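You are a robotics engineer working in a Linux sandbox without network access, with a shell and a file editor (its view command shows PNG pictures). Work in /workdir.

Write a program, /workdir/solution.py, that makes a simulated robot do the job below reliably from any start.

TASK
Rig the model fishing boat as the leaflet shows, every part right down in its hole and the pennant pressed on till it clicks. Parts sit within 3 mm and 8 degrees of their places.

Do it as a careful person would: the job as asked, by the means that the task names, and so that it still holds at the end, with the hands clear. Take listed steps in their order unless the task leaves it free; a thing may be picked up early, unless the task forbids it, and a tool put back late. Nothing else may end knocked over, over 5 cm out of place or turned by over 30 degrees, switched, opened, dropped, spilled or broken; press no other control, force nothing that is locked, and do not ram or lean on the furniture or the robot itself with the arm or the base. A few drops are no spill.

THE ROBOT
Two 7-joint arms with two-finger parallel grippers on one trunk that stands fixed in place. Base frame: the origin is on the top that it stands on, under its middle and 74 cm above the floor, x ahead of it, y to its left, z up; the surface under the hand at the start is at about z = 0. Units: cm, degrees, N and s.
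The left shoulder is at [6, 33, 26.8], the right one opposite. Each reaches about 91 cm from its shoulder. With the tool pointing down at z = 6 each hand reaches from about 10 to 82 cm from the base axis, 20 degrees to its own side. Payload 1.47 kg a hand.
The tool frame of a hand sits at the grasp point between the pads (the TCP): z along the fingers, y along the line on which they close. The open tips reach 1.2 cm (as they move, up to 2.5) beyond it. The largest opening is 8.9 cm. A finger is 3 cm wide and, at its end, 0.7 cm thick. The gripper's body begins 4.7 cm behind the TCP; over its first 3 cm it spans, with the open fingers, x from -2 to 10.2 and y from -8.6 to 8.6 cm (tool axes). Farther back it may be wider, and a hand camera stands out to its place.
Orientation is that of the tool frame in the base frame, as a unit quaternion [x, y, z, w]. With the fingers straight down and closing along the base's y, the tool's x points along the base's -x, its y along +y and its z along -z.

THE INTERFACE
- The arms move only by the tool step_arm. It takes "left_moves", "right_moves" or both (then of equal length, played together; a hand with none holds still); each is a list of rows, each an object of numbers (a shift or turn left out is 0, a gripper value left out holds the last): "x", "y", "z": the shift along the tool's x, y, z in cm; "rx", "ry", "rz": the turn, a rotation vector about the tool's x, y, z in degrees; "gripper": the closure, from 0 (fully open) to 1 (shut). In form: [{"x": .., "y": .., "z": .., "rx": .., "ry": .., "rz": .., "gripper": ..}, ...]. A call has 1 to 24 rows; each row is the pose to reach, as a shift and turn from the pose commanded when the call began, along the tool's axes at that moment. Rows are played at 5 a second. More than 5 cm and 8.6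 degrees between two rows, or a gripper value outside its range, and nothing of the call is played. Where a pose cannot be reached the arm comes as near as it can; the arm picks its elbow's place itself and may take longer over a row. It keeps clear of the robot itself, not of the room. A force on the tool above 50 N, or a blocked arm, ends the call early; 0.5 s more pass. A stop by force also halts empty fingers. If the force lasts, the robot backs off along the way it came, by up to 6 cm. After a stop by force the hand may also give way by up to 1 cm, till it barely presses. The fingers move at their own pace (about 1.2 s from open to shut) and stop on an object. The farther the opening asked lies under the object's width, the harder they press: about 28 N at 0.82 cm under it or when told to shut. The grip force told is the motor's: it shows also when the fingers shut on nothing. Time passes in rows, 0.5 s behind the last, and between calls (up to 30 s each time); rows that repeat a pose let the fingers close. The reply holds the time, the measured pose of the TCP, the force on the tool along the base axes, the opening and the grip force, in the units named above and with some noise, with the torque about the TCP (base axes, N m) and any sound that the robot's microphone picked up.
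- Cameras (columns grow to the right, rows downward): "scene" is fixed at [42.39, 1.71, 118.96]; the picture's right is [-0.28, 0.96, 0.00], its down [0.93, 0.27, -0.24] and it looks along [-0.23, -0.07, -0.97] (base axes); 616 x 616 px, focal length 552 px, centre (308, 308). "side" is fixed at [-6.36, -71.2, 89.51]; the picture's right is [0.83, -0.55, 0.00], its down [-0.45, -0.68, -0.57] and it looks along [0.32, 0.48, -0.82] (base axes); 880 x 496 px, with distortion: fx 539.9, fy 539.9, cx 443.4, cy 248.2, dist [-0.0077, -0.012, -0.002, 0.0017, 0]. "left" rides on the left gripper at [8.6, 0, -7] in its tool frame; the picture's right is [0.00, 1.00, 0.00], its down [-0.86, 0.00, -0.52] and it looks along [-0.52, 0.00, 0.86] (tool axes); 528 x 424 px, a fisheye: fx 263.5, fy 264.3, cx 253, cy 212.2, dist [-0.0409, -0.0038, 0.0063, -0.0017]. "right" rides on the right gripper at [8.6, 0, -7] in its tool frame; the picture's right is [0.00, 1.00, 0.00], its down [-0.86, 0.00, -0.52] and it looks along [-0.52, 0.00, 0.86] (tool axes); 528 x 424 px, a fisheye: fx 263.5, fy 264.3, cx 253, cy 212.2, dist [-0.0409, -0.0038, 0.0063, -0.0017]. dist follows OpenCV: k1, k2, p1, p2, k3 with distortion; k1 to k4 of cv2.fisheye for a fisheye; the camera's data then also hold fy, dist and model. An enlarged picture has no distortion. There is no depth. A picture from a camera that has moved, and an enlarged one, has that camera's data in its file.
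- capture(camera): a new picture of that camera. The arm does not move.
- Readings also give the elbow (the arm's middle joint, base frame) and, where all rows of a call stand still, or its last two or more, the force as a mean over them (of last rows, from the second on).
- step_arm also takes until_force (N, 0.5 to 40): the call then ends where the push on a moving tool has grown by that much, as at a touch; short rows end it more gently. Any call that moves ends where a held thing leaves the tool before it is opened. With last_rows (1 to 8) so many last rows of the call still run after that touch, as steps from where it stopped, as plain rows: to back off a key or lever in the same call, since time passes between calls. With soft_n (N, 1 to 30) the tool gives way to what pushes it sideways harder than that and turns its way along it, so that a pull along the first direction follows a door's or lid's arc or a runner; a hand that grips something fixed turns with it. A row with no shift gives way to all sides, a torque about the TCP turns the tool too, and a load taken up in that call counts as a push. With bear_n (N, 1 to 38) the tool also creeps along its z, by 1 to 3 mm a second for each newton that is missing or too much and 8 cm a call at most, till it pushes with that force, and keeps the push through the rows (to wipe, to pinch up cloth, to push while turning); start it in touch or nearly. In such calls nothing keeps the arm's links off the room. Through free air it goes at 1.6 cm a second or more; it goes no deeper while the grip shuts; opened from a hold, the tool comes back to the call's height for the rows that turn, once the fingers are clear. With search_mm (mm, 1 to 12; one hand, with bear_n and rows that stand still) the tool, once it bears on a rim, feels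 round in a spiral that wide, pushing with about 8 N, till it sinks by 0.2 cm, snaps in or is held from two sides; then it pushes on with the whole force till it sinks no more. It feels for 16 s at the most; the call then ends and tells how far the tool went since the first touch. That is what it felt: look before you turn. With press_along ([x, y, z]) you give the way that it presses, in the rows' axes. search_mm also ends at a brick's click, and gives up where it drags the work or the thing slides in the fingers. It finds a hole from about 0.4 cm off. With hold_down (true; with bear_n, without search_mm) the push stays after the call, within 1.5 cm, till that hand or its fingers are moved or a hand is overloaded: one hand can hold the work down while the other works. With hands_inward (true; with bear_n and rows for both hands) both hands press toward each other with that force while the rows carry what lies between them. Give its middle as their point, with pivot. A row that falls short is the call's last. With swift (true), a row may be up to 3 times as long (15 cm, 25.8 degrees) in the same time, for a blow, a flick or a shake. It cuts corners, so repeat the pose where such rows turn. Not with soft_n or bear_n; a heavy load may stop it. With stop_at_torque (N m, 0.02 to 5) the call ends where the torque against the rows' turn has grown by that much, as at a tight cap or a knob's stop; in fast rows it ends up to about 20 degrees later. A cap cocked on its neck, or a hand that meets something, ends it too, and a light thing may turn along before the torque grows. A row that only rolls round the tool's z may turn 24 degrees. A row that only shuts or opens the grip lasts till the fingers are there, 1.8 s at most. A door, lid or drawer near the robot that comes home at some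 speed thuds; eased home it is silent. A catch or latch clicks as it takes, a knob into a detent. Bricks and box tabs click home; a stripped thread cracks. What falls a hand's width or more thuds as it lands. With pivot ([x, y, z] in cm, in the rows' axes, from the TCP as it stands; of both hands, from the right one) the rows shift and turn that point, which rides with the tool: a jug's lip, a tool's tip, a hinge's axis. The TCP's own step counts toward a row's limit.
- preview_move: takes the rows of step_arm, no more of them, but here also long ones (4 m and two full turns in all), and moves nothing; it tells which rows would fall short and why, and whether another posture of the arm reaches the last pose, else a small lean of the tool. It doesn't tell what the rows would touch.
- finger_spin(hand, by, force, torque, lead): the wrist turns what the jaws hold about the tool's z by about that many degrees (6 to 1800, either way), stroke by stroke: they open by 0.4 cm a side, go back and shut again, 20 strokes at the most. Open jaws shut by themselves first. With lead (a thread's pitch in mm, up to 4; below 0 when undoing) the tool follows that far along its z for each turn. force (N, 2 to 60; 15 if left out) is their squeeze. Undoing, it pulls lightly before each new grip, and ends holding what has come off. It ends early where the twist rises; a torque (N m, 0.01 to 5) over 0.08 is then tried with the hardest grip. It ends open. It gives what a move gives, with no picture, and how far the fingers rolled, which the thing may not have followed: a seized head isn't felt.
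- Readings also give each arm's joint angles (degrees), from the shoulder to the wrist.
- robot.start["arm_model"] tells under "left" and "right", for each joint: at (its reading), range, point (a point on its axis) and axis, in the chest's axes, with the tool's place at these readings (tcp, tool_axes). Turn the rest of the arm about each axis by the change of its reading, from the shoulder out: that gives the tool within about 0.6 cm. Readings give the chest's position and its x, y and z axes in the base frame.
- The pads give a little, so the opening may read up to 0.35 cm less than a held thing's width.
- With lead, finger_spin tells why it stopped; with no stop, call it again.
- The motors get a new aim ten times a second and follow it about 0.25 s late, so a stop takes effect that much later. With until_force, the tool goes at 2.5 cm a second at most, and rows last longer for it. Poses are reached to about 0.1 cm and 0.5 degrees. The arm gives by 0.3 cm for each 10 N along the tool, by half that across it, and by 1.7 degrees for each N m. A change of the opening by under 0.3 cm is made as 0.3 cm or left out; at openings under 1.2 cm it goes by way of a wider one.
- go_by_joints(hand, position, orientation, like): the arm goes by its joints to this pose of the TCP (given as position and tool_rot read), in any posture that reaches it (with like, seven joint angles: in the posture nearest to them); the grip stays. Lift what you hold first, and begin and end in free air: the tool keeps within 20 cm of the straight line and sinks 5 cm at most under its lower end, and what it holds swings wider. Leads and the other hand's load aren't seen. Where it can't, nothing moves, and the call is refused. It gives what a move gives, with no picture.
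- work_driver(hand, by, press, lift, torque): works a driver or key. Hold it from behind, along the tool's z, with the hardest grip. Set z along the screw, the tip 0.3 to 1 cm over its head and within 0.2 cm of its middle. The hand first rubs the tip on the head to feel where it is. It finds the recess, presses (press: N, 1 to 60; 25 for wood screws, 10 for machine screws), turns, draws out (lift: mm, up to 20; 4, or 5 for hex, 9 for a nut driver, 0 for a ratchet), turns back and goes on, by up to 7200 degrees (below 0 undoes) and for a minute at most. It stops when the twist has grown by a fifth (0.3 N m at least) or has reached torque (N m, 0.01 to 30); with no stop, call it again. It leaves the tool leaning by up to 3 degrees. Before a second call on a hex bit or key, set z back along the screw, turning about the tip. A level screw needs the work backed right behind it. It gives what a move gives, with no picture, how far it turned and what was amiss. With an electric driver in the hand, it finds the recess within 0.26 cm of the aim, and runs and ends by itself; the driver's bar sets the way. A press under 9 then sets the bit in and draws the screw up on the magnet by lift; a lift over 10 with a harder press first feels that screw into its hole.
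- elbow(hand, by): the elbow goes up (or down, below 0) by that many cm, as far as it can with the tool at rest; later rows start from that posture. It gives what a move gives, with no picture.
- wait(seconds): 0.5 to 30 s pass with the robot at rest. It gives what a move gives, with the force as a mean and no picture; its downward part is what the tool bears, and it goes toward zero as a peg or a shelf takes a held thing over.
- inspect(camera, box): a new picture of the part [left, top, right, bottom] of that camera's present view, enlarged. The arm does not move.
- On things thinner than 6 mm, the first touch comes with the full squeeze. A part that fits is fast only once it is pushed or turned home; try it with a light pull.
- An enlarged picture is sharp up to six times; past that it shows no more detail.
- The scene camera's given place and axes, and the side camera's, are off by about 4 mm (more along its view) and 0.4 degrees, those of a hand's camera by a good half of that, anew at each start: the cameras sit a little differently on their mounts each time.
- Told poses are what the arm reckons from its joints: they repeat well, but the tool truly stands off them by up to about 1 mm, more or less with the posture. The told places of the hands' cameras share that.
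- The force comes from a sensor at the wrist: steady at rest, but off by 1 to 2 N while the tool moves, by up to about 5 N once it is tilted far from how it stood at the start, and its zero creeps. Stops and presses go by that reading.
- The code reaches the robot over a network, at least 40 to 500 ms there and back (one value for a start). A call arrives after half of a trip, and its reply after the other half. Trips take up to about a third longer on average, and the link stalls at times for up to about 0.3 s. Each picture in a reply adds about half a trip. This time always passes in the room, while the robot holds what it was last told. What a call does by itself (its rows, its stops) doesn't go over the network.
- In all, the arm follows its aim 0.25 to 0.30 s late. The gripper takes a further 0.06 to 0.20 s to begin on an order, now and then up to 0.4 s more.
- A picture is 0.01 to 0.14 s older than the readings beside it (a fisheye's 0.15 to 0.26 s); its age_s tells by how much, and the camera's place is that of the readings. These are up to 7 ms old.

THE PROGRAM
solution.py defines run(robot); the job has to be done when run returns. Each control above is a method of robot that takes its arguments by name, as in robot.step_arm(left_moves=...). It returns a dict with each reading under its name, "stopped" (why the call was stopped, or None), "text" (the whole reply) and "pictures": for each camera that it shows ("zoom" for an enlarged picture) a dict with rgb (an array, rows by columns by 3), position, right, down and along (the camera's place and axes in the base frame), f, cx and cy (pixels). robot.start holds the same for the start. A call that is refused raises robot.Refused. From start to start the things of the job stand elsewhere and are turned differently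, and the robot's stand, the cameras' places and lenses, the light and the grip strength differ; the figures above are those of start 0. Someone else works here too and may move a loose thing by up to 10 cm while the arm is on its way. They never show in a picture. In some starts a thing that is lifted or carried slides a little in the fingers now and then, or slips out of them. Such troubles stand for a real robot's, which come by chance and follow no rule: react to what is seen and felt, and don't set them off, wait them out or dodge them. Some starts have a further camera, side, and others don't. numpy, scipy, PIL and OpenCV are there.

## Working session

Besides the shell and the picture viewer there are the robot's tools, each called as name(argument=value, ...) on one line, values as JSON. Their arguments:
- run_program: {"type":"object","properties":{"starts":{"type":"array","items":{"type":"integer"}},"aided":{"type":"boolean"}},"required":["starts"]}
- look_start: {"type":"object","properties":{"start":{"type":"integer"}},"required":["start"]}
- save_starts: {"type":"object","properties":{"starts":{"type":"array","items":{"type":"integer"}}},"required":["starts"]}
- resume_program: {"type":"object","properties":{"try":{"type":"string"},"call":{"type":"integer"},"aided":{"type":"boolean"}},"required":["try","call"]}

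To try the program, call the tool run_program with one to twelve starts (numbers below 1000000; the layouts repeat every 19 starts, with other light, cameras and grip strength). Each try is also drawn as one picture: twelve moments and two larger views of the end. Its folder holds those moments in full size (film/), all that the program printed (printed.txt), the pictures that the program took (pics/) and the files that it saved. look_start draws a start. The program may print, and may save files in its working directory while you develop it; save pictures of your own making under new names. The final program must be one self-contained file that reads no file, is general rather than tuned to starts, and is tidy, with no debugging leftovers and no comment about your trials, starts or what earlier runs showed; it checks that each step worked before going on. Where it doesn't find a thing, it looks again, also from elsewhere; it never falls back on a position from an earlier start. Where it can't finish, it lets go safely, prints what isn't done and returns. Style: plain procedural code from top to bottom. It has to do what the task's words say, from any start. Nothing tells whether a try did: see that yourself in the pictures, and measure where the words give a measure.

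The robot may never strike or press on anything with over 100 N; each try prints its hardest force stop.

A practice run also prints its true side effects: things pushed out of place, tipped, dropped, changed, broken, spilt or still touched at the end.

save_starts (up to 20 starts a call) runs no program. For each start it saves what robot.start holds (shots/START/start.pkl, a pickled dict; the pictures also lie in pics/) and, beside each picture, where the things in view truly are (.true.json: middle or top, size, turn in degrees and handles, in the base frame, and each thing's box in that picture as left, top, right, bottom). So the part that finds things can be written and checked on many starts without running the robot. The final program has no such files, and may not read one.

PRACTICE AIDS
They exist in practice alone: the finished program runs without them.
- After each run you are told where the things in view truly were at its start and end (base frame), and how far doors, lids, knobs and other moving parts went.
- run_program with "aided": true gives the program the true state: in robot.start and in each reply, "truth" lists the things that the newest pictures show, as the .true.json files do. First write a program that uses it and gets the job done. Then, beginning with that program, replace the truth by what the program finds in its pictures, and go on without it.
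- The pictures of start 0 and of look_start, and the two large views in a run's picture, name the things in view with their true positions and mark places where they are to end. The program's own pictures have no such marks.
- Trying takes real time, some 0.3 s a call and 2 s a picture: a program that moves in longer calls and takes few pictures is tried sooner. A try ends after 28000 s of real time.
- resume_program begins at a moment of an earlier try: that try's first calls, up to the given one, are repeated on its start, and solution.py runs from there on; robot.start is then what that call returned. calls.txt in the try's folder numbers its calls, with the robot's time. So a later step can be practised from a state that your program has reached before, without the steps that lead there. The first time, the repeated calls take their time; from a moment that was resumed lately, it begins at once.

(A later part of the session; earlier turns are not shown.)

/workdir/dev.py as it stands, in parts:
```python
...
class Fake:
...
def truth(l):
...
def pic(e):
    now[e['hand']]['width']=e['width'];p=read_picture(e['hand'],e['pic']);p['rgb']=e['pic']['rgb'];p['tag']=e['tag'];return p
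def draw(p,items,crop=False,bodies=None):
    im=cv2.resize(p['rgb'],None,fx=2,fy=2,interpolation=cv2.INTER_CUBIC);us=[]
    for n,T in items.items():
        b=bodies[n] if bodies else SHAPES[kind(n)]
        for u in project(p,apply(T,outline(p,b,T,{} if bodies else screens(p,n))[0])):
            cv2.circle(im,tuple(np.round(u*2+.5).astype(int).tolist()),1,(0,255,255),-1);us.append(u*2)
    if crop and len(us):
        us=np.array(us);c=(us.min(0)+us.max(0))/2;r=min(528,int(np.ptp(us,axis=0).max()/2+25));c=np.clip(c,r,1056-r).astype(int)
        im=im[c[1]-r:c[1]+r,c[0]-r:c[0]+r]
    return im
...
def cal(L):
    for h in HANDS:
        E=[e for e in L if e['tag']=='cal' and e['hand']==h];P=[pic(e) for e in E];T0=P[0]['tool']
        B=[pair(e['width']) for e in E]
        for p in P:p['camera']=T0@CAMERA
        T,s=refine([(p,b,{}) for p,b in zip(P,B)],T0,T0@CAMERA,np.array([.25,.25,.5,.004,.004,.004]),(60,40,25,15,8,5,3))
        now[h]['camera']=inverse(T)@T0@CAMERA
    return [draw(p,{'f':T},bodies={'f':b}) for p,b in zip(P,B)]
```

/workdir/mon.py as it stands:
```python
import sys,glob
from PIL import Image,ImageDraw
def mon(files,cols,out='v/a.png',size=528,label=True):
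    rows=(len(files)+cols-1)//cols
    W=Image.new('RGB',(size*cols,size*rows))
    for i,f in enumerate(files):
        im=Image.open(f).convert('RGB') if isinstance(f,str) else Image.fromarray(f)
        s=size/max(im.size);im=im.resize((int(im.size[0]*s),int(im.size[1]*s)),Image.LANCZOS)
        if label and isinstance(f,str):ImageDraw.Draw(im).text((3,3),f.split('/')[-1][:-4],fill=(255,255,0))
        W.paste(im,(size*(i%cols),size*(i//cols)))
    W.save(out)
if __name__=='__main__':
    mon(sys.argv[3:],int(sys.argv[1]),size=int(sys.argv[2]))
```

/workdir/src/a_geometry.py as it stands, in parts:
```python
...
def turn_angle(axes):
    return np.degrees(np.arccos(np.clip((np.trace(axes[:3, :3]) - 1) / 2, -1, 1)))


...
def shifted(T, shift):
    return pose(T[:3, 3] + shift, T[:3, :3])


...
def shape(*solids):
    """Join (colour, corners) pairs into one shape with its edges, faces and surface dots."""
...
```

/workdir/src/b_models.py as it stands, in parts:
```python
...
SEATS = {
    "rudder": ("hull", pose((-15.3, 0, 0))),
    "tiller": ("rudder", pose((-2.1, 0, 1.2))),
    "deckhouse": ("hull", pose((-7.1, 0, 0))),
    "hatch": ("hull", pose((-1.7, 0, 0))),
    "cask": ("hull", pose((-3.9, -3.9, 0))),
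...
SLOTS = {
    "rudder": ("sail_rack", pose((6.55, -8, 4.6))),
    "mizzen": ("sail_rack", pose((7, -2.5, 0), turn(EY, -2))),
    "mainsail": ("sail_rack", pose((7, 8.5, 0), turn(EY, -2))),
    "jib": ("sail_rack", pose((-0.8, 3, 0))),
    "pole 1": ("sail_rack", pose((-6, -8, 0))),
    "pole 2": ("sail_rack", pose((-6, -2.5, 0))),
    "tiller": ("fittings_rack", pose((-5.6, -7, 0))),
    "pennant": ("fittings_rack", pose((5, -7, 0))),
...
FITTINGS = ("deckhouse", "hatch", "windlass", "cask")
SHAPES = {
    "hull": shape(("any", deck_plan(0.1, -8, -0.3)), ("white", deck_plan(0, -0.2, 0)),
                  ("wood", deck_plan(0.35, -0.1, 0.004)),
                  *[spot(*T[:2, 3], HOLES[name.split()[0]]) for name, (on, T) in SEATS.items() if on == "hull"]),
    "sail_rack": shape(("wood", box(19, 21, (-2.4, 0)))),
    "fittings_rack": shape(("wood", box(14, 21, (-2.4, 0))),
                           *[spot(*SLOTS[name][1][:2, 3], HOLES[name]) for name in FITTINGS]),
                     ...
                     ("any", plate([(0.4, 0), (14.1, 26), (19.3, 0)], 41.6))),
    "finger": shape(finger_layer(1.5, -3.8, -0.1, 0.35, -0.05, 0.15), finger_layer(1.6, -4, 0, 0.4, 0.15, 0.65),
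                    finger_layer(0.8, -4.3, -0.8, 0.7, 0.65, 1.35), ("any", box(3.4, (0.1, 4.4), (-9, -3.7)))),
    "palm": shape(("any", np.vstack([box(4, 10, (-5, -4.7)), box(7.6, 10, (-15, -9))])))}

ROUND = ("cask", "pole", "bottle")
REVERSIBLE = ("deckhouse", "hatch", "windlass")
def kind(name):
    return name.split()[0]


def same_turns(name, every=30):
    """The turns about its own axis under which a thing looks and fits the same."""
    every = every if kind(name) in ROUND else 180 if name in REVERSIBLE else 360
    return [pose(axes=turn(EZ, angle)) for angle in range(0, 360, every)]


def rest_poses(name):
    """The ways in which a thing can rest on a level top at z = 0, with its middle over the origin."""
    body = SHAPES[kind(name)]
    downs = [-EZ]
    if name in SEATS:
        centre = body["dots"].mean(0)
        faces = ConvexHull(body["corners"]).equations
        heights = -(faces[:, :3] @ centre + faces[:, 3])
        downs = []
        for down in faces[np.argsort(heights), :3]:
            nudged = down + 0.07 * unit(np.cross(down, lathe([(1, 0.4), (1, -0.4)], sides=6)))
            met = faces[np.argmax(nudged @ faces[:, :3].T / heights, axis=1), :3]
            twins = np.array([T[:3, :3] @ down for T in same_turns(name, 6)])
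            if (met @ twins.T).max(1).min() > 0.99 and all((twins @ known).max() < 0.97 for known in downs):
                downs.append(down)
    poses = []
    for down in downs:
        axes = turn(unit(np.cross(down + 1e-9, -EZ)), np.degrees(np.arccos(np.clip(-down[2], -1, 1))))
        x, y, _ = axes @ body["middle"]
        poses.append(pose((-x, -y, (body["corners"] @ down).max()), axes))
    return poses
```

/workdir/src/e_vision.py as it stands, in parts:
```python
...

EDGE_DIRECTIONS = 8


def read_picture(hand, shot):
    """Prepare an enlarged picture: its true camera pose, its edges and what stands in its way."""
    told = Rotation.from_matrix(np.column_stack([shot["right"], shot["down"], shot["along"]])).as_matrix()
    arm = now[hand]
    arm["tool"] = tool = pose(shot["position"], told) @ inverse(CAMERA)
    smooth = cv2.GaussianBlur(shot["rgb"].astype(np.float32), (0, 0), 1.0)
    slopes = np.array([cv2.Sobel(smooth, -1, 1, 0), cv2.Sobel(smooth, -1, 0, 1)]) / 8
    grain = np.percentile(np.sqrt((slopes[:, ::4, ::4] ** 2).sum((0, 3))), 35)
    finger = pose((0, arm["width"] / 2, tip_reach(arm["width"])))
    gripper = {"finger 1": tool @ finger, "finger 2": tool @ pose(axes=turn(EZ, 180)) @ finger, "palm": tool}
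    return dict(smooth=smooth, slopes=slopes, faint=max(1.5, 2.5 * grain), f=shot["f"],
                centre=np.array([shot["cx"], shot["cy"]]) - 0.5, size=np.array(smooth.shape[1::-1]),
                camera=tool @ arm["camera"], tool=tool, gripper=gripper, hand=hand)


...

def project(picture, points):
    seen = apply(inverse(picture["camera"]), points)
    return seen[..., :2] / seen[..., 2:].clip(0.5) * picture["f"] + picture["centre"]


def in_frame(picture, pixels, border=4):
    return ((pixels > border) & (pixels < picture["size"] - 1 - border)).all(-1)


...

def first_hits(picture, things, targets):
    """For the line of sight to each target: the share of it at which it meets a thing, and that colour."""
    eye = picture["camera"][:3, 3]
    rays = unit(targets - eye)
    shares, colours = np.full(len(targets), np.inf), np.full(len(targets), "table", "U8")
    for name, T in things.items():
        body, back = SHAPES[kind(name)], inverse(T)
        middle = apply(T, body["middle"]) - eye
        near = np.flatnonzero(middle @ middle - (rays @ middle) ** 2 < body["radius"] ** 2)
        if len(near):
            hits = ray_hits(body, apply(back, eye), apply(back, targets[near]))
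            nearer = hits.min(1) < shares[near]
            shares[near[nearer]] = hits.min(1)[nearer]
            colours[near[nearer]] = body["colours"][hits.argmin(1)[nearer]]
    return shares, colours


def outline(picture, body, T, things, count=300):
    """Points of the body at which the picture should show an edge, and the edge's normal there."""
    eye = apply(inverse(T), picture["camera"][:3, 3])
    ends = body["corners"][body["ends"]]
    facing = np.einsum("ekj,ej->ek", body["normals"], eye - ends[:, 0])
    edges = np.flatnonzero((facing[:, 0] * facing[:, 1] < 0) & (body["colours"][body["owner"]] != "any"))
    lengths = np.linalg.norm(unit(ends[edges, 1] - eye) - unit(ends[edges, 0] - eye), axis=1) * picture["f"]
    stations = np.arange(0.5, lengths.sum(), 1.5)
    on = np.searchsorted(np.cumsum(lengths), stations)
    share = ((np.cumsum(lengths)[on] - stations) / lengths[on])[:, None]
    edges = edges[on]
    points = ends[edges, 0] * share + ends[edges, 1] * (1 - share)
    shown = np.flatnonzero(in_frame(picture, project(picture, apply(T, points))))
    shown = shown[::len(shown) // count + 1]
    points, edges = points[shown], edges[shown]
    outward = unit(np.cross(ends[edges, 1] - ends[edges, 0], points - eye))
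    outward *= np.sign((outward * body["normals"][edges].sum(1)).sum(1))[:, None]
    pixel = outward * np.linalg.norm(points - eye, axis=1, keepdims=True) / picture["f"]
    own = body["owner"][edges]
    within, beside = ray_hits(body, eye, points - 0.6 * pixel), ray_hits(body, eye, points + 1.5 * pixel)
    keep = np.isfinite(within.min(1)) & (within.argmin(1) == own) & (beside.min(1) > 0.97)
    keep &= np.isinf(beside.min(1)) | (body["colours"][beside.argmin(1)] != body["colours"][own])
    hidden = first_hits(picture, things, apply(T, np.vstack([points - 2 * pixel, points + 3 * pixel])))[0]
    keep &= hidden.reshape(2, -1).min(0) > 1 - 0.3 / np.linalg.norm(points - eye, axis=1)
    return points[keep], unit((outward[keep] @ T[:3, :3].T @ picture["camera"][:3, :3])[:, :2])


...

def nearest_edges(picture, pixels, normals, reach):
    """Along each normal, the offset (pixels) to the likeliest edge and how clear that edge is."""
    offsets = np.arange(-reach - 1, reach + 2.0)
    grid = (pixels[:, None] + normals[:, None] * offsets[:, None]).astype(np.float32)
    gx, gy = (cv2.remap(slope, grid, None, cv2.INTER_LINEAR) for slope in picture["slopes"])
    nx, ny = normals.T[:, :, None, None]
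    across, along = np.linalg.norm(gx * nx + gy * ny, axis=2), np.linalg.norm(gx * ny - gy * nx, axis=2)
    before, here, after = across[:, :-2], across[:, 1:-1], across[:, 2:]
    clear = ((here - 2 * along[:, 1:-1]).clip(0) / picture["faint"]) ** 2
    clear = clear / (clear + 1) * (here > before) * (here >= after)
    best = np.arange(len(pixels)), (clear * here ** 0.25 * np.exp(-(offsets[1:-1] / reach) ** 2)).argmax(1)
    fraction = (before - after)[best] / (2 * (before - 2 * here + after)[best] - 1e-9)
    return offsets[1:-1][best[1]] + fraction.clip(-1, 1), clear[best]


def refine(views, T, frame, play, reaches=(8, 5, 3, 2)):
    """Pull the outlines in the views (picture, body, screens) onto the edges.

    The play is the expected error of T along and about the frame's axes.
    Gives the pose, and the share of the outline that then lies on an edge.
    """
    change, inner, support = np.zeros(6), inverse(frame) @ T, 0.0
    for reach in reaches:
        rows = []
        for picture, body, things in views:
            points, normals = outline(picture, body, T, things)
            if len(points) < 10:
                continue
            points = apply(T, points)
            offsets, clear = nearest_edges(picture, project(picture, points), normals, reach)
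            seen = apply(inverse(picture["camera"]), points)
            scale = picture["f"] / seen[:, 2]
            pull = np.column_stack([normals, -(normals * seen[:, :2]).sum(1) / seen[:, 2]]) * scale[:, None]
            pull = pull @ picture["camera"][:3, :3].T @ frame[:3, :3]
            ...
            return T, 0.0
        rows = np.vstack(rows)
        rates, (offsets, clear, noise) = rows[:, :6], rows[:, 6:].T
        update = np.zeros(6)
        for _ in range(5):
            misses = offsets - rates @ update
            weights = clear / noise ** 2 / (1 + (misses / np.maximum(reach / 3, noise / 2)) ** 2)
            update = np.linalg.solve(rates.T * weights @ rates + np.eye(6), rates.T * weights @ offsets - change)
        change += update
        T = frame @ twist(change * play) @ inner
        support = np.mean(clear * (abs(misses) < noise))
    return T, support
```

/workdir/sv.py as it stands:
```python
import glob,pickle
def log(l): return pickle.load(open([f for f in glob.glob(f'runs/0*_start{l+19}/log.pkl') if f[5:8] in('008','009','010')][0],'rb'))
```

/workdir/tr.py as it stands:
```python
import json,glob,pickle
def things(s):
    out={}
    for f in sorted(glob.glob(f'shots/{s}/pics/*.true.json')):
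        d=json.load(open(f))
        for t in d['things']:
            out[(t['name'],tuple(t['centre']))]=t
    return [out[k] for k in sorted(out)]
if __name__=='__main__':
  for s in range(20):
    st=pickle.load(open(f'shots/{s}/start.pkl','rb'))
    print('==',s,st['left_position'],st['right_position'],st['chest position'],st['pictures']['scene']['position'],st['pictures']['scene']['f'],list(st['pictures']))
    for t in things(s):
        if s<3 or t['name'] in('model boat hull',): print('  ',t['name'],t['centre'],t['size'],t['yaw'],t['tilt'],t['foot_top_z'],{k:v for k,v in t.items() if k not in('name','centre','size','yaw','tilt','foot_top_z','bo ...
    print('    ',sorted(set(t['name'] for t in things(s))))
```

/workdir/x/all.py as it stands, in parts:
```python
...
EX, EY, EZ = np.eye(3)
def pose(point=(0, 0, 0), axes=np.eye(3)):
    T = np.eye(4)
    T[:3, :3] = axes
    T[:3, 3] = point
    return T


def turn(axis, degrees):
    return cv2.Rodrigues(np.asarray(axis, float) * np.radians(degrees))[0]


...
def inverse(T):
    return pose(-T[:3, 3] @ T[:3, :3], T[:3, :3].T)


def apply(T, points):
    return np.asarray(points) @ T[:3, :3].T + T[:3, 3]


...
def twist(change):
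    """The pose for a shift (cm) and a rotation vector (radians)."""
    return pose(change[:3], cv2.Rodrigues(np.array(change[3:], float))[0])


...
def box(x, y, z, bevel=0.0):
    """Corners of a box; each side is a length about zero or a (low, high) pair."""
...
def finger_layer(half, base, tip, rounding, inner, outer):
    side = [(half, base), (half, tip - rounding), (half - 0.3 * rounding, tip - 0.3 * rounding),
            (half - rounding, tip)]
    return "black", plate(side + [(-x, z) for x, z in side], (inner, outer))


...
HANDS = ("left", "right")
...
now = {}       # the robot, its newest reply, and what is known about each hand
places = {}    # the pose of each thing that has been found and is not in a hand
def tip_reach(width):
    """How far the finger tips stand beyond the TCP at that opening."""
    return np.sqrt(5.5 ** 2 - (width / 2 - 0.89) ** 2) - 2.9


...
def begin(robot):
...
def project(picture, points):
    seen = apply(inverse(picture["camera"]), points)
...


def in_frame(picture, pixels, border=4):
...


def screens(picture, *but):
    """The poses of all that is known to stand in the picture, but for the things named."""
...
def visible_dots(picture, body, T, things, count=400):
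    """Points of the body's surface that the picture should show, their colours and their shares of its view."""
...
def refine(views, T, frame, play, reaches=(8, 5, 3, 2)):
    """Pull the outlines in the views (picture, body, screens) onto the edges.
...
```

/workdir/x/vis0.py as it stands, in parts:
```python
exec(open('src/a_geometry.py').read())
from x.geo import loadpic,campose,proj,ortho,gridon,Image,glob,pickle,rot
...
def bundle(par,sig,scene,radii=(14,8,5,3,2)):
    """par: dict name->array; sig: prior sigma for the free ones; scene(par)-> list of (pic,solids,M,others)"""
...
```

View /workdir/v/a.png

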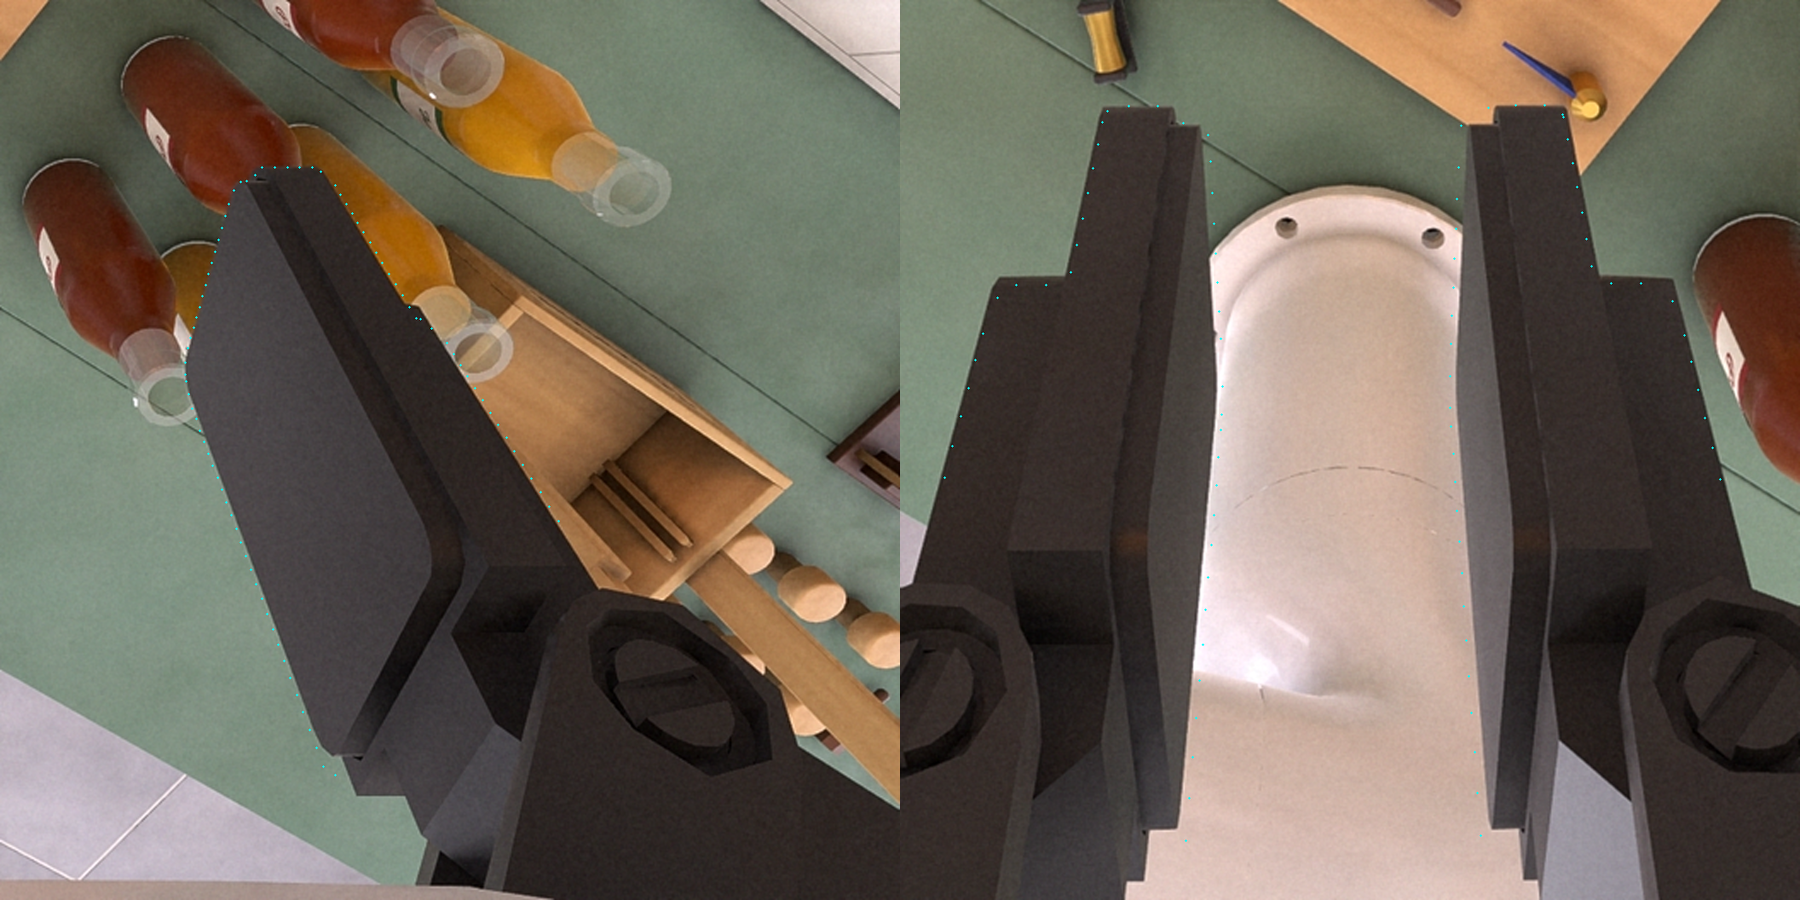

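```bash
cd /workdir && cat > x/fit_finger.py <<'E'
from dev import *
import x.vis0 as V
V.shape=shape
def so(a,w):
    F=pose((0,w/2,tip_reach(w)+a[14]*(w>5)))
    L=[finger_layer(a[0],a[1],a[2],a[3],a[4],a[5]),finger_layer(a[6],-4,0,a[7],a[5],a[8]),finger_layer(a[9],-4.3,a[10],a[11],a[8],a[12]),('_',box(3.4,(0.1,4.4),(-9,-3.4)))]
    return [(c,apply(T,p)) for T in(F,pose(axes=turn(EZ,180))@F) for c,p in L]
data=[];par=dict(a=[1.5,-3.6,-.1,.35,0,.17,1.6,.4,.67,.8,-.75,.7,1.35,0,0]);sig=dict(a=.08)
for l in (2,3,7,8,11,17):
    begin(Fake(l));L=log(l);cal(L)
    for h in HANDS[l%2:l%2+1]:
        k=f'{l}{h}';par[k]=np.zeros(6);sig[k]=[.1,.1,.1,.003,.003,.003];par['w'+k]=np.zeros(2);sig['w'+k]=.01
        data+=[(dict(e['pic']),e['width'],now[h]['camera'],k) for e in L if e['tag']=='cal' and e['hand']==h]
print([d[1] for d in data])
def scene(p): return [(pc,so(p['a'],w+p['w'+k][int(w>5)]),inverse(C@twist(p[k])),[]) for pc,w,C,k in data]
p=V.bundle(par,sig,scene,(8,5,3,2))
np.set_printoptions(precision=3)
for k,v in p.items():print(k,v)
mon([i[::-1,::-1].copy() for i in V.draw(scene(p))[1:3]],2,size=800)
E
python3 -m x.fit_finger
```

```text
[8.87, 8.87, 1.99, 8.87, 8.87, 2.0, 8.87, 8.87, 2.04, 8.87, 8.87, 1.96, 8.87, 8.87, 2.04, 8.87, 8.87, 2.05]
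n 4341 rms 0.203
a [ 1.456 -3.648 -0.043  0.256 -0.002  0.186  1.595  0.258  0.692  0.789 -0.779  0.469  1.389 -0.    -0.007]
2left [-0.014 -0.032 -0.073  0.002  0.002 -0.002]
w2left [ 0.013 -0.   ]
3right [ 0.055 -0.045 -0.077  0.001 -0.004 -0.   ]
w3right [0.004 0.   ]
7right [ 0.017 -0.042 -0.087  0.002 -0.002 -0.001]
w7right [-0.007  0.001]
8left [-0.003 -0.057 -0.073  0.001  0.     0.001]
w8left [ 0.011 -0.009]
11right [-0.003 -0.045 -0.088  0.002 -0.    -0.001]
w11right [ 0.008 -0.003]
17right [ 0.047 -0.029 -0.081  0.003 -0.004 -0.001]
w17right [-0.019  0.002]
```

```bash
cd /workdir && python3 - <<'E'
s=open('src/b_models.py').read()
s=s.replace('''finger_layer(1.5, -3.8, -0.1, 0.35, -0.05, 0.15), finger_layer(1.6, -4, 0, 0.4, 0.15, 0.65),
                    finger_layer(0.8, -4.3, -0.8, 0.7, 0.65, 1.35), ("any", box(3.4, (0.1, 4.4), (-9, -3.7)))),''','''finger_layer(1.46, -3.65, -0.04, 0.26, 0, 0.19), finger_layer(1.6, -4, 0, 0.26, 0.19, 0.69),
                    finger_layer(0.79, -4.3, -0.78, 0.47, 0.69, 1.39), ("any", box(3.4, (0.1, 4.4), (-9, -3.4)))),''')
s=s.replace('box(19, 21, (-2.4, 0))','box(19, 21, (-2.4, 0), 0.06)').replace('box(14, 21, (-2.4, 0))','box(14, 21, (-2.4, 0), 0.06)')
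open('src/b_models.py','w').write(s)
E
python3 - <<'E'
from dev import *
from collections import defaultdict
St=defaultdict(list);rel=defaultdict(list);tab=[]
for l in range(2,19):
    begin(Fake(l));L=log(l);tr=truth(l);cal(L);places.update(tr)
    for t in things(l):
        if 'brown gift' in t['name']: places['bottle %d'%len(places)]=pose((*t['centre'][:2],0))
        if t['name']=='leaflet': places['leaflet']=pose((*t['centre'][:2],0),turn(EZ,t['yaw']+90))@pose((-9.65,0,0))
    for e in L:
        if e['tag']=='cal':continue
        p=pic(e);lg=np.log(p['smooth']+8)
        g=(lg[...,1]-lg[...,0]>.06)&(lg[...,1]-lg[...,2]>0)
        if g.mean()<.1:continue
        t=np.median(lg[g],0);tab.append(t);lg-=t;St['table'].append(lg[g][::3000])
        fit={}
        for n,T in list(places.items()):
            if (e['tag']=='survey')==(n in FITTINGS+('tiller','pennant')) and 'rack' not in n:continue
            b=SHAPES[kind(n)];sc=screens(p,n)
            if not in_frame(p,project(p,T[:3,3]),-100 if 'rack' in n else 20):continue
            T,s=refine([(p,b,sc)],T,pose(T[:3,3]),np.array([.5,.5,1e-3,1e-4,1e-4,.02]),(20,12,8,5,3,2) if e['tag']!='survey' else (5,3,2))
            if s<.5:continue
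            fit[n]=T
            d,c,w=visible_dots(p,b,T,sc);u=np.round(project(p,apply(T,d))).astype(int)
            for k in set(c):St[k+' '+kind(n)].append(lg[u[:,1],u[:,0]][(c==k)&(w>w.max()*np.random.rand(len(w)))])
        if e['tag']=='survey':racks=fit
        for n,T in fit.items():
            if n in SLOTS and SLOTS[n][0] in racks and n not in FITTINGS:rel[n].append((inverse(racks[SLOTS[n][0]])@T)[:2,3])
M=np.array([[1,-1,0],[0,-1,1],[1/3,1/3,1/3]])
tab=np.array(tab)@M.T;print('table abs',tab.mean(0),tab.std(0),tab.min(0),tab.max(0))
for k in sorted(St):
    v=np.vstack(St[k])@M.T;q=np.percentile(v,[16,50,84],axis=0);print(f'{k:22s}',len(v),q[1]+np.r_[tab.mean(0)[:2],0],(q[2]-q[0])/2)
for k,v in rel.items():print(k,len(v),np.median(v,0),np.std(v,0))
E
```

```text
table abs [-0.11 -0.23  4.74] [0.03 0.05 0.13] [-0.22 -0.36  4.42] [-0.07 -0.1   5.07]
black cask             425 [ 0.24 -0.35 -0.39] [0.11 0.07 0.18]
black deckhouse        16 [ 0.1  -0.16 -0.38] [0.16 0.08 0.21]
black tiller           249 [ 0.35 -0.44 -0.98] [0.04 0.08 0.18]
black windlass         511 [ 0.08 -0.13 -0.63] [0.07 0.06 0.25]
blue pennant           990 [-0.03  0.42 -0.15] [0.13 0.17 0.18]
brown cask             1052 [ 0.41 -0.47  0.07] [0.04 0.05 0.13]
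brown jib              345 [ 0.37 -0.41 -0.06] [0.1  0.12 0.2 ]
brown mainsail         469 [ 0.41 -0.48  0.01] [0.07 0.08 0.14]
brown mizzen           660 [ 0.41 -0.54 -0.  ] [0.05 0.08 0.16]
dark fittings_rack     345 [ 0.36 -0.5  -0.47] [0.05 0.08 0.31]
dark hull              170 [ 0.39 -0.38 -0.81] [0.12 0.17 0.53]
dark tiller            2788 [ 0.38 -0.28 -0.27] [0.05 0.09 0.17]
green hatch            1357 [-0.19 -0.36 -0.16] [0.1  0.04 0.08]
juice bottle           1642 [ 0.62 -0.51 -0.71] [0.25 0.24 0.24]
red deckhouse          1475 [ 0.74 -0.23 -0.17] [0.08 0.05 0.08]
red mainsail           718 [ 0.76 -0.29 -0.25] [0.05 0.06 0.18]
red rudder             493 [ 0.6  -0.52 -0.48] [0.14 0.12 0.29]
table                  8432 [-0.11 -0.23 -0.  ] [0.02 0.02 0.09]
white deckhouse        135 [ 0.06 -0.2   0.11] [0.08 0.11 0.28]
white hull             266 [ 0.1  -0.17  0.46] [0.06 0.05 0.13]
white jib              872 [ 0.14 -0.2   0.47] [0.1  0.1  0.26]
white leaflet          619 [ 0.06 -0.08  0.67] [0.08 0.07 0.29]
white mainsail         54 [ 0.24 -0.26  0.23] [0.05 0.07 0.1 ]
white mizzen           57 [ 0.26 -0.29  0.18] [0.05 0.08 0.13]
white pole             322 [ 0.1  -0.13  0.51] [0.05 0.06 0.15]
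white rudder           492 [ 0.14 -0.17  0.5 ] [0.05 0.06 0.14]
wood fittings_rack     8262 [ 0.3  -0.45  0.28] [0.02 0.04 0.1 ]
wood hatch             392 [ 0.27 -0.43  0.3 ] [0.07 0.04 0.08]
wood hull              2029 [ 0.28 -0.46  0.27] [0.03 0.05 0.06]
wood pole              2109 [ 0.33 -0.48  0.07] [0.06 0.08 0.17]
wood sail_rack         4307 [ 0.33 -0.48  0.21] [0.03 0.04 0.1 ]
yellow mizzen          394 [ 0.43 -0.85 -0.19] [0.07 0.15 0.28]
yellow pennant         1724 [ 0.37 -0.84 -0.17] [0.11 0.14 0.28]
yellow windlass        695 [ 0.25 -0.74 -0.06] [0.09 0.21 0.3 ]
pennant 37 [ 5.01 -6.93] [0.12 0.08]
tiller 40 [-5.46 -6.91] [0.18 0.08]
mainsail 34 [6.95 8.49] [0.16 0.09]
mizzen 37 [ 6.94 -2.43] [0.16 0.09]
rudder 32 [ 6.52 -8.01] [0.11 0.05]
jib 35 [-0.83  3.  ] [0.23 0.14]
pole 1 31 [-5.97 -7.94] [0.25 0.11]
pole 2 29 [-6.04 -2.48] [0.3  0.13]
```

```bash
cd /workdir && python3 - <<'E'
s=open('src/e_vision.py').read()
s=s.replace('''EDGE_DIRECTIONS = 8
''','''EDGE_DIRECTIONS = 8
TINT = np.array([[1, -1, 0], [0, -1, 1], [1 / 3, 1 / 3, 1 / 3]], np.float32)
# Mean and spread of log(red / green), log(blue / green) and log(brightness / that of the table).
COLOURS = {
    "table": ((-0.11, -0.23, 0.0), (0.045, 0.05, 0.25)), "green": ((-0.23, -0.36, -0.18), (0.08, 0.06, 0.25)),
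    "wood": ((0.3, -0.46, 0.22), (0.055, 0.07, 0.18)), "brown": ((0.41, -0.48, 0.0), (0.07, 0.09, 0.22)),
    "dark": ((0.38, -0.34, -0.45), (0.07, 0.12, 0.32)), "black": ((0.08, -0.14, -0.7), (0.11, 0.11, 0.32)),
    "white": ((0.09, -0.15, 0.45), (0.08, 0.08, 0.28)), "red": ((0.72, -0.3, -0.25), (0.11, 0.12, 0.25)),
    "juice": ((0.68, -0.52, -0.6), (0.18, 0.16, 0.25)), "yellow": ((0.35, -0.85, -0.1), (0.1, 0.17, 0.3)),
    "blue": ((-0.05, 0.42, -0.15), (0.13, 0.2, 0.3))}
''')
s=s.replace('''    """Pull the outlines in the views (picture, body, screens) onto the edges.
''','''    """Pull the outline onto the edges in all the views.
''')
s=s.replace('''        for picture, body, things in views:
            points, normals = outline(picture, body, T, things)''','''        for view in views:
            points, normals = outline(view, T)''')
i=s.index('def refine');s=s[:i]+s[i:].replace('picture','view')
i=s.index('def outline');j=s.index('def nearest_edges')
b=s[i:j].replace('(picture, body, T, things, count','(view, T, count').replace('picture[','view[').replace('(picture','(view').replace(', things,',', view["screens"],')
b=b.replace('    eye = apply(inverse(T), view["camera"][:3, 3])','    body, eye = view["body"], apply(inverse(T), view["camera"][:3, 3])')
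s=s[:i]+'''def view_of(picture, name, *with_it):
    """The picture made ready for matching one thing against all else that is known."""
    return dict(picture, body=SHAPES[kind(name)], screens=screens(picture, name, *with_it))


def colour_gains(view):
    """For each colour, at half size: how much better it explains each pixel than the known things do."""
    if "gains" not in view:
        tints = np.log(view["smooth"][::2, ::2] + 8) @ TINT.T
        rows, columns = np.mgrid[2:view["size"][1]:6, 2:view["size"][0]:6]
        ends = view["camera"][:3, 3] + 50 * sight(view, np.column_stack([columns.ravel(), rows.ravel()]))
        expected = first_hits(view, view["screens"], ends)[1].reshape(rows.shape)
        casts = np.vstack([tints[1::3, 1::3][expected == colour] - mean for colour, (mean, _) in COLOURS.items()])
        casts = np.vstack([casts[abs(casts[:, :2]).max(1) < 0.14], [(0, 0, 4.7)] * 50])
        tints -= np.median(casts, axis=0)
        odds = {colour: -0.25 * (((tints - np.float32(mean)) / np.float32(spread)) ** 2).sum(2)
                for colour, (mean, spread) in COLOURS.items()}
        best = np.max(list(odds.values()), axis=0).clip(-3)
        likeness = {colour: np.exp(odd - best) for colour, odd in odds.items()}
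        explained = np.zeros_like(best)
        for colour in np.unique(expected):
            around = cv2.dilate(np.float32(expected == colour), np.ones((3, 3)))
            explained = np.maximum(explained, cv2.resize(around, best.shape[::-1]) * likeness.get(colour, 1))
        view["gains"] = {colour: like - explained for colour, like in likeness.items()}
    return view["gains"]


def edge_distances(view):
    """For each direction of an edge's normal: the distance from each pixel to the nearest such edge."""
    if not view["distances"]:
        gx, gy = view["slopes"]
        edges = cv2.Canny(np.int16(gx * 16), np.int16(gy * 16), view["faint"] * 10, view["faint"] * 20,
                          L2gradient=True) > 0
        doubled = np.arctan2((2 * gx * gy).sum(2), (gx * gx - gy * gy).sum(2))
        for direction in np.arange(EDGE_DIRECTIONS) * 2 * np.pi / EDGE_DIRECTIONS:
            others = np.ones(edges.shape, np.uint8)
            others[edges] = np.cos(doubled[edges] - direction) < 0.76
            view["distances"].append(cv2.distanceTransform(others, cv2.DIST_L2, 3).clip(0, 1000))
    return view["distances"]


'''+b+'''def rate(view, T, poses, slack):
    """How well edges and colours in the view suit each of these poses near T, within the slack (cm)."""
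    def values(image, points, shrink):
        pixels = project(view, points @ poses[:, :3, :3].transpose(0, 2, 1) + poses[:, None, :3, 3])
        return cv2.remap(image, np.float32(pixels / shrink), None, cv2.INTER_LINEAR, borderMode=cv2.BORDER_REPLICATE)

    scale = view["f"] / np.linalg.norm(apply(T, view["body"]["middle"]) - view["camera"][:3, 3])
    scores = np.zeros(len(poses))
    points, normals = outline(view, T, 200)
    directions = np.round(np.arctan2(normals[:, 1], normals[:, 0]) / np.pi * EDGE_DIRECTIONS) % EDGE_DIRECTIONS
    counts = np.bincount(directions.astype(int), minlength=EDGE_DIRECTIONS)
    for direction in np.flatnonzero(counts):
        apart = values(edge_distances(view)[direction], points[directions == direction], 1)
        near = 1 / (1 + (apart / np.hypot(1.2, slack * scale)) ** 2)
        scores += near.mean(1) * counts[direction] ** 0.7 / ((counts ** 0.7).sum() + 5)
    dots, colours, shares = visible_dots(view, T)
    for colour in np.unique(colours):
        scores += 0.5 * values(colour_gains(view)[colour], dots[colours == colour], 2) @ shares[colours == colour]
    return scores


'''+s[j:]
s=s.replace('''def in_frame(''','''def sight(picture, pixels):
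    """The directions in which the camera sees these pixels."""
    flat = (pixels - picture["centre"]) / picture["f"]
    return flat @ picture["camera"][:3, :2].T + picture["camera"][:3, 2]


def in_frame(''')
s=s.replace("gripper=gripper, hand=hand)","gripper=gripper, hand=hand, distances=[])")
s+='''def fit(views, T, frame, play):
    """The pose near T that suits the views best, and its support; frame and play as for refine."""
    chance, play = np.random.default_rng(0), np.asarray(play)
    inner = inverse(frame) @ T
    extent = max(play[:3].max(), play[3:].max() * views[0]["body"]["radius"])
    best = np.zeros((1, 6))
    for spread in (1.3, 0.3, 0.1):
        changes = np.vstack([best, best[chance.integers(len(best), size=1200)] + spread * chance.normal(size=(1200, 6))])
        moves = np.tile(np.eye(4), (len(changes), 1, 1))
        moves[:, :3, 3] = changes[:, :3] * play[:3]
        moves[:, :3, :3] = Rotation.from_rotvec(changes[:, 3:] * play[3:]).as_matrix()
        poses = frame @ moves @ inner
        scores = np.mean([rate(view, poses[0], poses, 0.25 * spread * extent) for view in views], axis=0)
        order = np.argsort(0.002 * (changes ** 2).sum(1) - scores)
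        best = changes[order[:12]]
    results = [refine(views, T, frame, play, change) for change in (np.zeros(6), best[0])]
    return results[int(results[1][1] > results[0][1] + 0.01)]


def likely_spots(view, count):
    """Pixels about which the colours of the view's thing gather, where nothing known explains them."""
    body, gains = view["body"], colour_gains(view)
    blur = 0.07 * np.sqrt(body["area"]) * view["f"] / view["camera"][2, 3]
    colours, counts = np.unique(body["colours"][body["dot_owner"]], return_counts=True)
    shrink = max(1, int(blur / 2))
    heat = 0
    for colour, share in zip(colours, counts / counts.sum()):
        if colour != "any":
            gain = cv2.resize(gains[colour].clip(0), None, fx=1 / shrink, fy=1 / shrink, interpolation=cv2.INTER_AREA)
            inner, outer = (cv2.GaussianBlur(gain, (0, 0), wide * blur / shrink) for wide in (1, 3))
            heat = heat + np.sqrt(share * (inner - outer).clip(0))
    rows, columns = np.nonzero(heat == ndimage.maximum_filter(heat, int(4 * blur / shrink) | 1).clip(0.08))
    order = np.argsort(-heat[rows, columns])[:count]
    return np.column_stack([columns[order], rows[order]]) * 2 * shrink + shrink - 1


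def best_rests(view, name, pixel, level):
    """The best matches (score, pose) of the thing resting at that level about that pixel."""
    body, eye, ray = view["body"], view["camera"][:3, 3], sight(view, pixel)
    pitch = 0.12 + 0.05 * body["radius"]
    shifts = np.zeros((121, 4, 4))
    shifts[:, :2, 3] = np.mgrid[-5:6, -5:6].reshape(2, -1).T * pitch
    matches = []
    for rest in rest_poses(name):
        repeats = len(same_turns(name, 12)) if abs(rest[2, 2]) > 0.99 else 1
        for yaw in range(0, 360 // repeats, 12):
            T = pose(level * EZ, turn(EZ, yaw)) @ rest
            facing = (-body["dot_normals"][:400] @ T[:3, :3].T @ ray).clip(0)
            seen = apply(T, facing @ body["dots"][:400] / facing.sum())
            T = shifted(T, eye + ray * (seen[2] - eye[2]) / ray[2] - seen)
            scores = rate(view, T, T + shifts, pitch)
            matches.append((scores.max(), T + shifts[scores.argmax()]))
    results = []
    for _, T in sorted(matches, key=lambda match: -match[0])[:5]:
        frame = pose(apply(T, body["middle"]))
        reach = int(np.clip(1.5 * pitch * view["f"] / eye[2], 3, 16))
        T = refine([view], T, frame, (pitch, pitch, 0.05, 0.002, 0.002, 0.15), reaches=(reach, reach, 3, 2))[0]
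        results.append((rate(view, T, T[None], 0.05)[0], T))
    return results


def search(name, pictures, allowed, spots=3):
    """Matches (score, pose) of the thing at rest wherever it is allowed in the pictures, the best first."""
    matches = []
    for picture in pictures:
        view, eye, tried = view_of(picture, name), picture["camera"][:3, 3], 0
        for pixel in likely_spots(view, 12):
            ray = sight(view, pixel)
            on_table = eye - ray * eye[2] / min(ray[2], -1e-3)
            if tried < spots and allowed(on_table):
                tried += 1
                matches += best_rests(view, name, pixel, 0.0)
                for top in TOPS:
                    if name in SEATS and np.isfinite(first_hits(view, {top: places[top]}, on_table[None])[0][0]):
                        matches += best_rests(view, name, pixel, places[top][2, 3])
    apart, middle = [], SHAPES[kind(name)]["middle"]
    for score, T in sorted(matches, key=lambda match: -match[0]):
        if all(np.linalg.norm(apply(T, middle) - apply(known, middle)) > 4 for _, known in apart):
            apart.append((score, T))
    return apart


'''
s=s.replace("def refine(views, T, frame, play, reaches=(8, 5, 3, 2)):","def refine(views, T, frame, play, change=np.zeros(6), reaches=(8, 5, 3, 2)):")
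s=s.replace('''    change, inner, support = np.zeros(6), inverse(frame) @ T, 0.0
''','''    inner = inverse(frame) @ T
    T, support = frame @ twist(change * play) @ inner, 0.0
''').replace("        change += update\n","        change = change + update\n")
s=s.replace("    The play is the expected error of T along and about the frame's axes.\n","    The play is the expected error of T along and about the frame's axes, the change a first guess at it.\n")
open('src/e_vision.py','w').write(s)
s=open('src/b_models.py').read()
s=s.replace('ROUND = (','TOPS = ("hull", "fittings_rack", "sail_rack")\nROUND = (').replace("def rest_poses","@functools.cache\ndef rest_poses").replace("pose((-5.6, -7, 0))","pose((-5.5, -7, 0))")
open('src/b_models.py','w').write(s)
s=open('src/a_geometry.py').read();open('src/a_geometry.py','w').write("import functools\n\n"+s)
s=open('dev.py').read()
s=s.replace("outline(p,b,T,{} if bodies else screens(p,n))","outline(dict(p,body=b,screens={} if bodies else screens(p,n)),T)").replace("[(p,b,{}) for","[dict(p,body=b,screens={}) for").replace(",(60,40",",reaches=(60,40")
open('dev.py','w').write(s)
E
cat > t.py <<'E'
from dev import *
import sys
def err(n,T,G):
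    m=SHAPES[kind(n)]['middle'];return '%.1f/%.0f'%(np.linalg.norm(apply(T,m)-apply(G,m)),min(turn_angle(inverse(G@S)@T) for S in same_turns(n,5)))
for l in eval(sys.argv[1]):
    begin(Fake(l));L=log(l);tr=truth(l);cal(L);t0=time.time()
    P=[pic(e) for e in L if e['tag']=='survey'];o=f'{l}: '
    for n in TOPS:
        M=search(n,P,lambda p:0<p[0]<60,2);places[n]=M[0][1];o+=f'{n[:4]} {M[0][0]:.2f}>{M[1][0]:.2f} {err(n,M[0][1],tr[n])} | '
    for n in SLOTS:
        if n not in FITTINGS:places[n]=tr[n]
    M=search('bottle',P,lambda p:0<p[0]<60,6);o+='bot '+' '.join(f'{s:.2f}' for s,T in M[:5])+str(np.array([T[1,3] for s,T in M[:3]]).round(1))
    for i,(s,T) in enumerate(M[:3]):places[f'bottle {i}']=T
    yb=M[0][1][1,3];o+=f' {time.time()-t0:.0f}s\n    '
    for n in FITTINGS:
        M=search(n,P,lambda p:7<p[0]<56 and p[1]>yb-3,2);o+=f'{n[:4]} {M[0][0]:.2f}>{M[1][0] if len(M)>1 else 0:.2f} {err(n,M[0][1],tr[n]) if n in tr else M[0][1][:3,3]} | '
    print(o,f'{time.time()-t0:.0f}s',flush=True)
E
python3 t.py "range(0,19,2)" > v/o1.txt 2>&1 & python3 t.py "range(1,19,2)" > v/o2.txt 2>&1; wait; cat v/o1.txt v/o2.txt
```

```text
0: hull 1.29>0.48 0.0/1 | fitt 1.28>0.85 0.1/0 | sail 1.22>0.86 0.1/180 | bot 1.09 1.06 0.91 0.64 0.50[-54.5 -54.6 -54.2] 7s
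    deck 1.16>0.80 0.1/0 | hatc 0.96>0.36 0.1/0 | wind 0.94>0.78 0.1/1 | cask 1.00>0.53 0.3/180 |  34s
2: hull 1.31>0.60 0.1/1 | fitt 1.31>0.87 0.2/0 | sail 1.26>0.81 0.1/180 | bot 1.04 0.98 0.86 0.49 0.43[-64.2 -64.2 -64.2] 9s
    deck 1.16>0.79 0.3/0 | hatc 0.98>0.40 0.3/0 | wind 0.79>0.73 136.8/119 | cask 1.02>0.58 0.3/1 |  33s
4: hull 1.27>0.62 0.5/0 | fitt 1.26>0.84 0.4/0 | sail 1.17>0.77 0.5/179 | bot 1.08 1.03 0.80 0.51 0.41[-49.6 -49.7 -49.5] 8s
    deck 1.07>0.73 [ 40.13 -19.82   1.79] | hatc 0.93>0.54 0.3/0 | wind 0.86>0.61 0.3/1 | cask 1.10>0.68 0.1/180 |  33s
6: hull 0.49>0.47 42.5/33 | fitt 0.92>0.81 43.3/95 | sail 1.23>0.77 0.3/0 | bot 0.94 0.90 0.89 0.50 0.49[0.  0.3 0.4] 8s
    deck 1.08>0.75 0.4/0 | hatc 0.79>0.54 0.6/180 | wind 0.91>0.81 0.4/5 | cask 1.04>0.61 0.4/2 |  28s
8: hull 0.96>0.47 0.5/0 | fitt 1.30>0.92 0.5/0 | sail 1.24>0.79 0.1/0 | bot 0.94 0.88 0.85 0.55 0.45[-28.7 -28.7 -29. ] 7s
    deck 1.03>0.78 0.4/0 | hatc 1.09>0.38 0.6/0 | wind 0.93>0.76 0.4/2 | cask 1.04>0.45 0.5/1 |  29s
10: hull 0.67>0.66 0.4/180 | fitt 1.29>0.88 0.6/0 | sail 1.26>0.85 0.1/0 | bot 1.07 1.05 0.94 0.49 0.46[-19.  -20.1 -18.9] 7s
    deck 1.17>0.76 0.6/0 | hatc 0.82>0.24 0.4/0 | wind 0.98>0.62 0.1/2 | cask 0.93>0.45 0.6/1 |  30s
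12: hull 0.49>0.46 25.6/76 | fitt 0.91>0.86 69.4/141 | sail 0.80>0.66 65.6/141 | bot 1.05 0.96 0.93 0.53 0.51[-39.5 -39.  -39.1] 7s
    deck 1.02>0.75 0.2/0 | hatc 0.86>0.55 0.2/0 | wind 0.91>0.87 7.3/180 | cask 0.70>0.56 0.7/180 |  34s
14: hull 1.28>0.70 0.1/1 | fitt 1.28>0.87 0.0/0 | sail 1.23>0.73 0.2/180 | bot 1.10 0.92 0.90 0.46 0.38[-39.6 -39.3 -39.7] 8s
    deck 1.14>0.79 0.2/1 | hatc 0.95>0.43 0.0/0 | wind 0.89>0.71 0.3/1 | cask 0.88>0.59 [ 16.37 -31.81   2.4 ] |  27s
16: hull 1.31>0.55 0.1/0 | fitt 1.30>0.86 0.3/0 | sail 1.18>0.73 0.4/180 | bot 1.09 0.98 0.96 0.50 0.48[-39.6 -39.5 -39.4] 8s
    deck 1.13>0.78 0.4/0 | hatc 0.97>0.47 0.3/1 | wind 0.89>0.71 0.3/4 | cask 1.05>0.61 0.3/2 |  28s
18: hull 1.31>0.62 0.1/0 | fitt 1.23>0.84 0.1/1 | sail 1.18>0.69 0.2/0 | bot 1.19 1.09 0.91 0.43 0.42[-44.5 -44.5 -44.8] 7s
    deck 1.15>0.77 0.1/0 | hatc 0.90>0.46 0.1/0 | wind 0.87>0.84 0.1/0 | cask 0.93>0.55 0.5/180 |  27s
1: hull 0.53>0.48 7.5/6 | fitt 1.28>0.84 0.2/1 | sail 1.19>0.68 0.1/0 | bot 0.97 0.93 0.84 0.56 0.47[-29. -29. -29.] 8s
    deck 1.09>0.76 [44.38  9.18  1.59] | hatc 0.97>0.43 0.2/0 | wind 0.96>0.69 0.2/1 | cask 0.95>0.57 0.3/180 |  29s
3: hull 0.46>0.45 81.9/32 | fitt 1.28>0.81 0.1/0 | sail 1.16>0.76 0.2/0 | bot 1.07 0.99 0.85 0.39 0.38[-49.5 -49.9 -49.3] 7s
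    deck 1.11>0.75 0.1/1 | hatc 0.91>0.53 0.2/0 | wind 0.87>0.81 0.2/4 | cask 1.02>0.55 0.3/180 |  30s
5: hull 0.98>0.54 0.1/0 | fitt 1.29>0.88 0.3/0 | sail 1.19>0.83 0.2/180 | bot 1.16 0.98 0.98 0.52 0.48[-39.6 -39.5 -39.3] 8s
    deck 0.97>0.79 [ 42.29 -35.51   1.59] | hatc 0.97>0.39 0.2/0 | wind 0.99>0.73 0.1/2 | cask 0.84>0.58 0.4/180 |  28s
7: hull 1.31>0.46 0.1/0 | fitt 1.26>0.92 0.2/0 | sail 1.31>0.77 0.2/180 | bot 1.16 1.01 0.93 0.51 0.48[-39.5 -39.1 -39.5] 7s
    deck 1.12>0.72 0.1/0 | hatc 0.97>0.42 0.1/1 | wind 0.92>0.78 0.1/4 | cask 0.97>0.51 0.4/180 |  34s
9: hull 1.07>0.64 0.0/0 | fitt 1.27>0.87 0.1/0 | sail 1.16>0.51 0.1/180 | bot 1.17 1.01 0.95 0.54 0.46[-39.5 -39.7 -39. ] 9s
    deck 1.10>0.88 0.1/1 | hatc 1.09>0.73 0.1/0 | wind 0.82>0.80 0.1/0 | cask 0.88>0.57 0.4/180 |  35s
11: hull 0.93>0.56 0.3/0 | fitt 1.29>0.89 0.3/0 | sail 1.21>0.82 0.2/180 | bot 1.11 0.98 0.93 0.59 0.56[-39.4 -39.2 -39.5] 7s
    deck 1.07>0.78 0.1/1 | hatc 0.87>0.37 0.7/0 | wind 0.92>0.74 0.3/1 | cask 0.98>0.54 0.3/2 |  36s
13: hull 0.69>0.67 4.0/167 | fitt 1.31>0.87 0.2/0 | sail 1.13>0.68 0.4/0 | bot 1.09 1.07 1.02 0.53 0.53[-19.2 -19.8 -19.1] 8s
    deck 1.14>0.74 0.3/0 | hatc 0.81>0.57 0.2/0 | wind 0.91>0.81 0.4/2 | cask 0.95>0.56 0.4/180 |  30s
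15: hull 0.84>0.45 0.4/2 | fitt 1.31>0.86 0.1/0 | sail 1.15>0.86 0.2/0 | bot 1.01 0.98 0.95 0.63 0.53[-29.2 -29.1 -29.2] 8s
    deck 1.11>0.78 0.1/1 | hatc 0.91>0.35 0.2/0 | wind 0.98>0.74 0.4/2 | cask 1.05>0.49 0.2/180 |  31s
17: hull 1.05>0.57 0.1/0 | fitt 1.33>0.91 0.1/0 | sail 1.17>0.86 0.1/0 | bot 0.95 0.92 0.86 0.57 0.48[-29.1 -30.  -29.1] 7s
    deck 1.07>0.77 0.2/0 | hatc 0.84>0.44 0.3/0 | wind 0.84>0.59 0.4/2 | cask 1.03>0.44 0.3/180 |  24s
```

```bash
cd /workdir && python3 - <<'E'
from dev import *
ims=[]
for l,k in((12,4),(3,4),(6,3)):
    begin(Fake(l));L=log(l);tr=truth(l);cal(L)
    p=[pic(e) for e in L if e['tag']=='survey'][k];v=view_of(p,'hull');im=p['rgb'].copy()
    for i,u in enumerate(likely_spots(v,6)):cv2.putText(im,str(i),tuple(u.tolist()),0,.7,(0,0,255),2)
    g=colour_gains(v);ims+=[im,np.uint8(np.stack([g['wood'],g['white'],g['dark']],-1).clip(0)*255)]
mon(ims,6,size=300)
E
```

```text
(no output)
```

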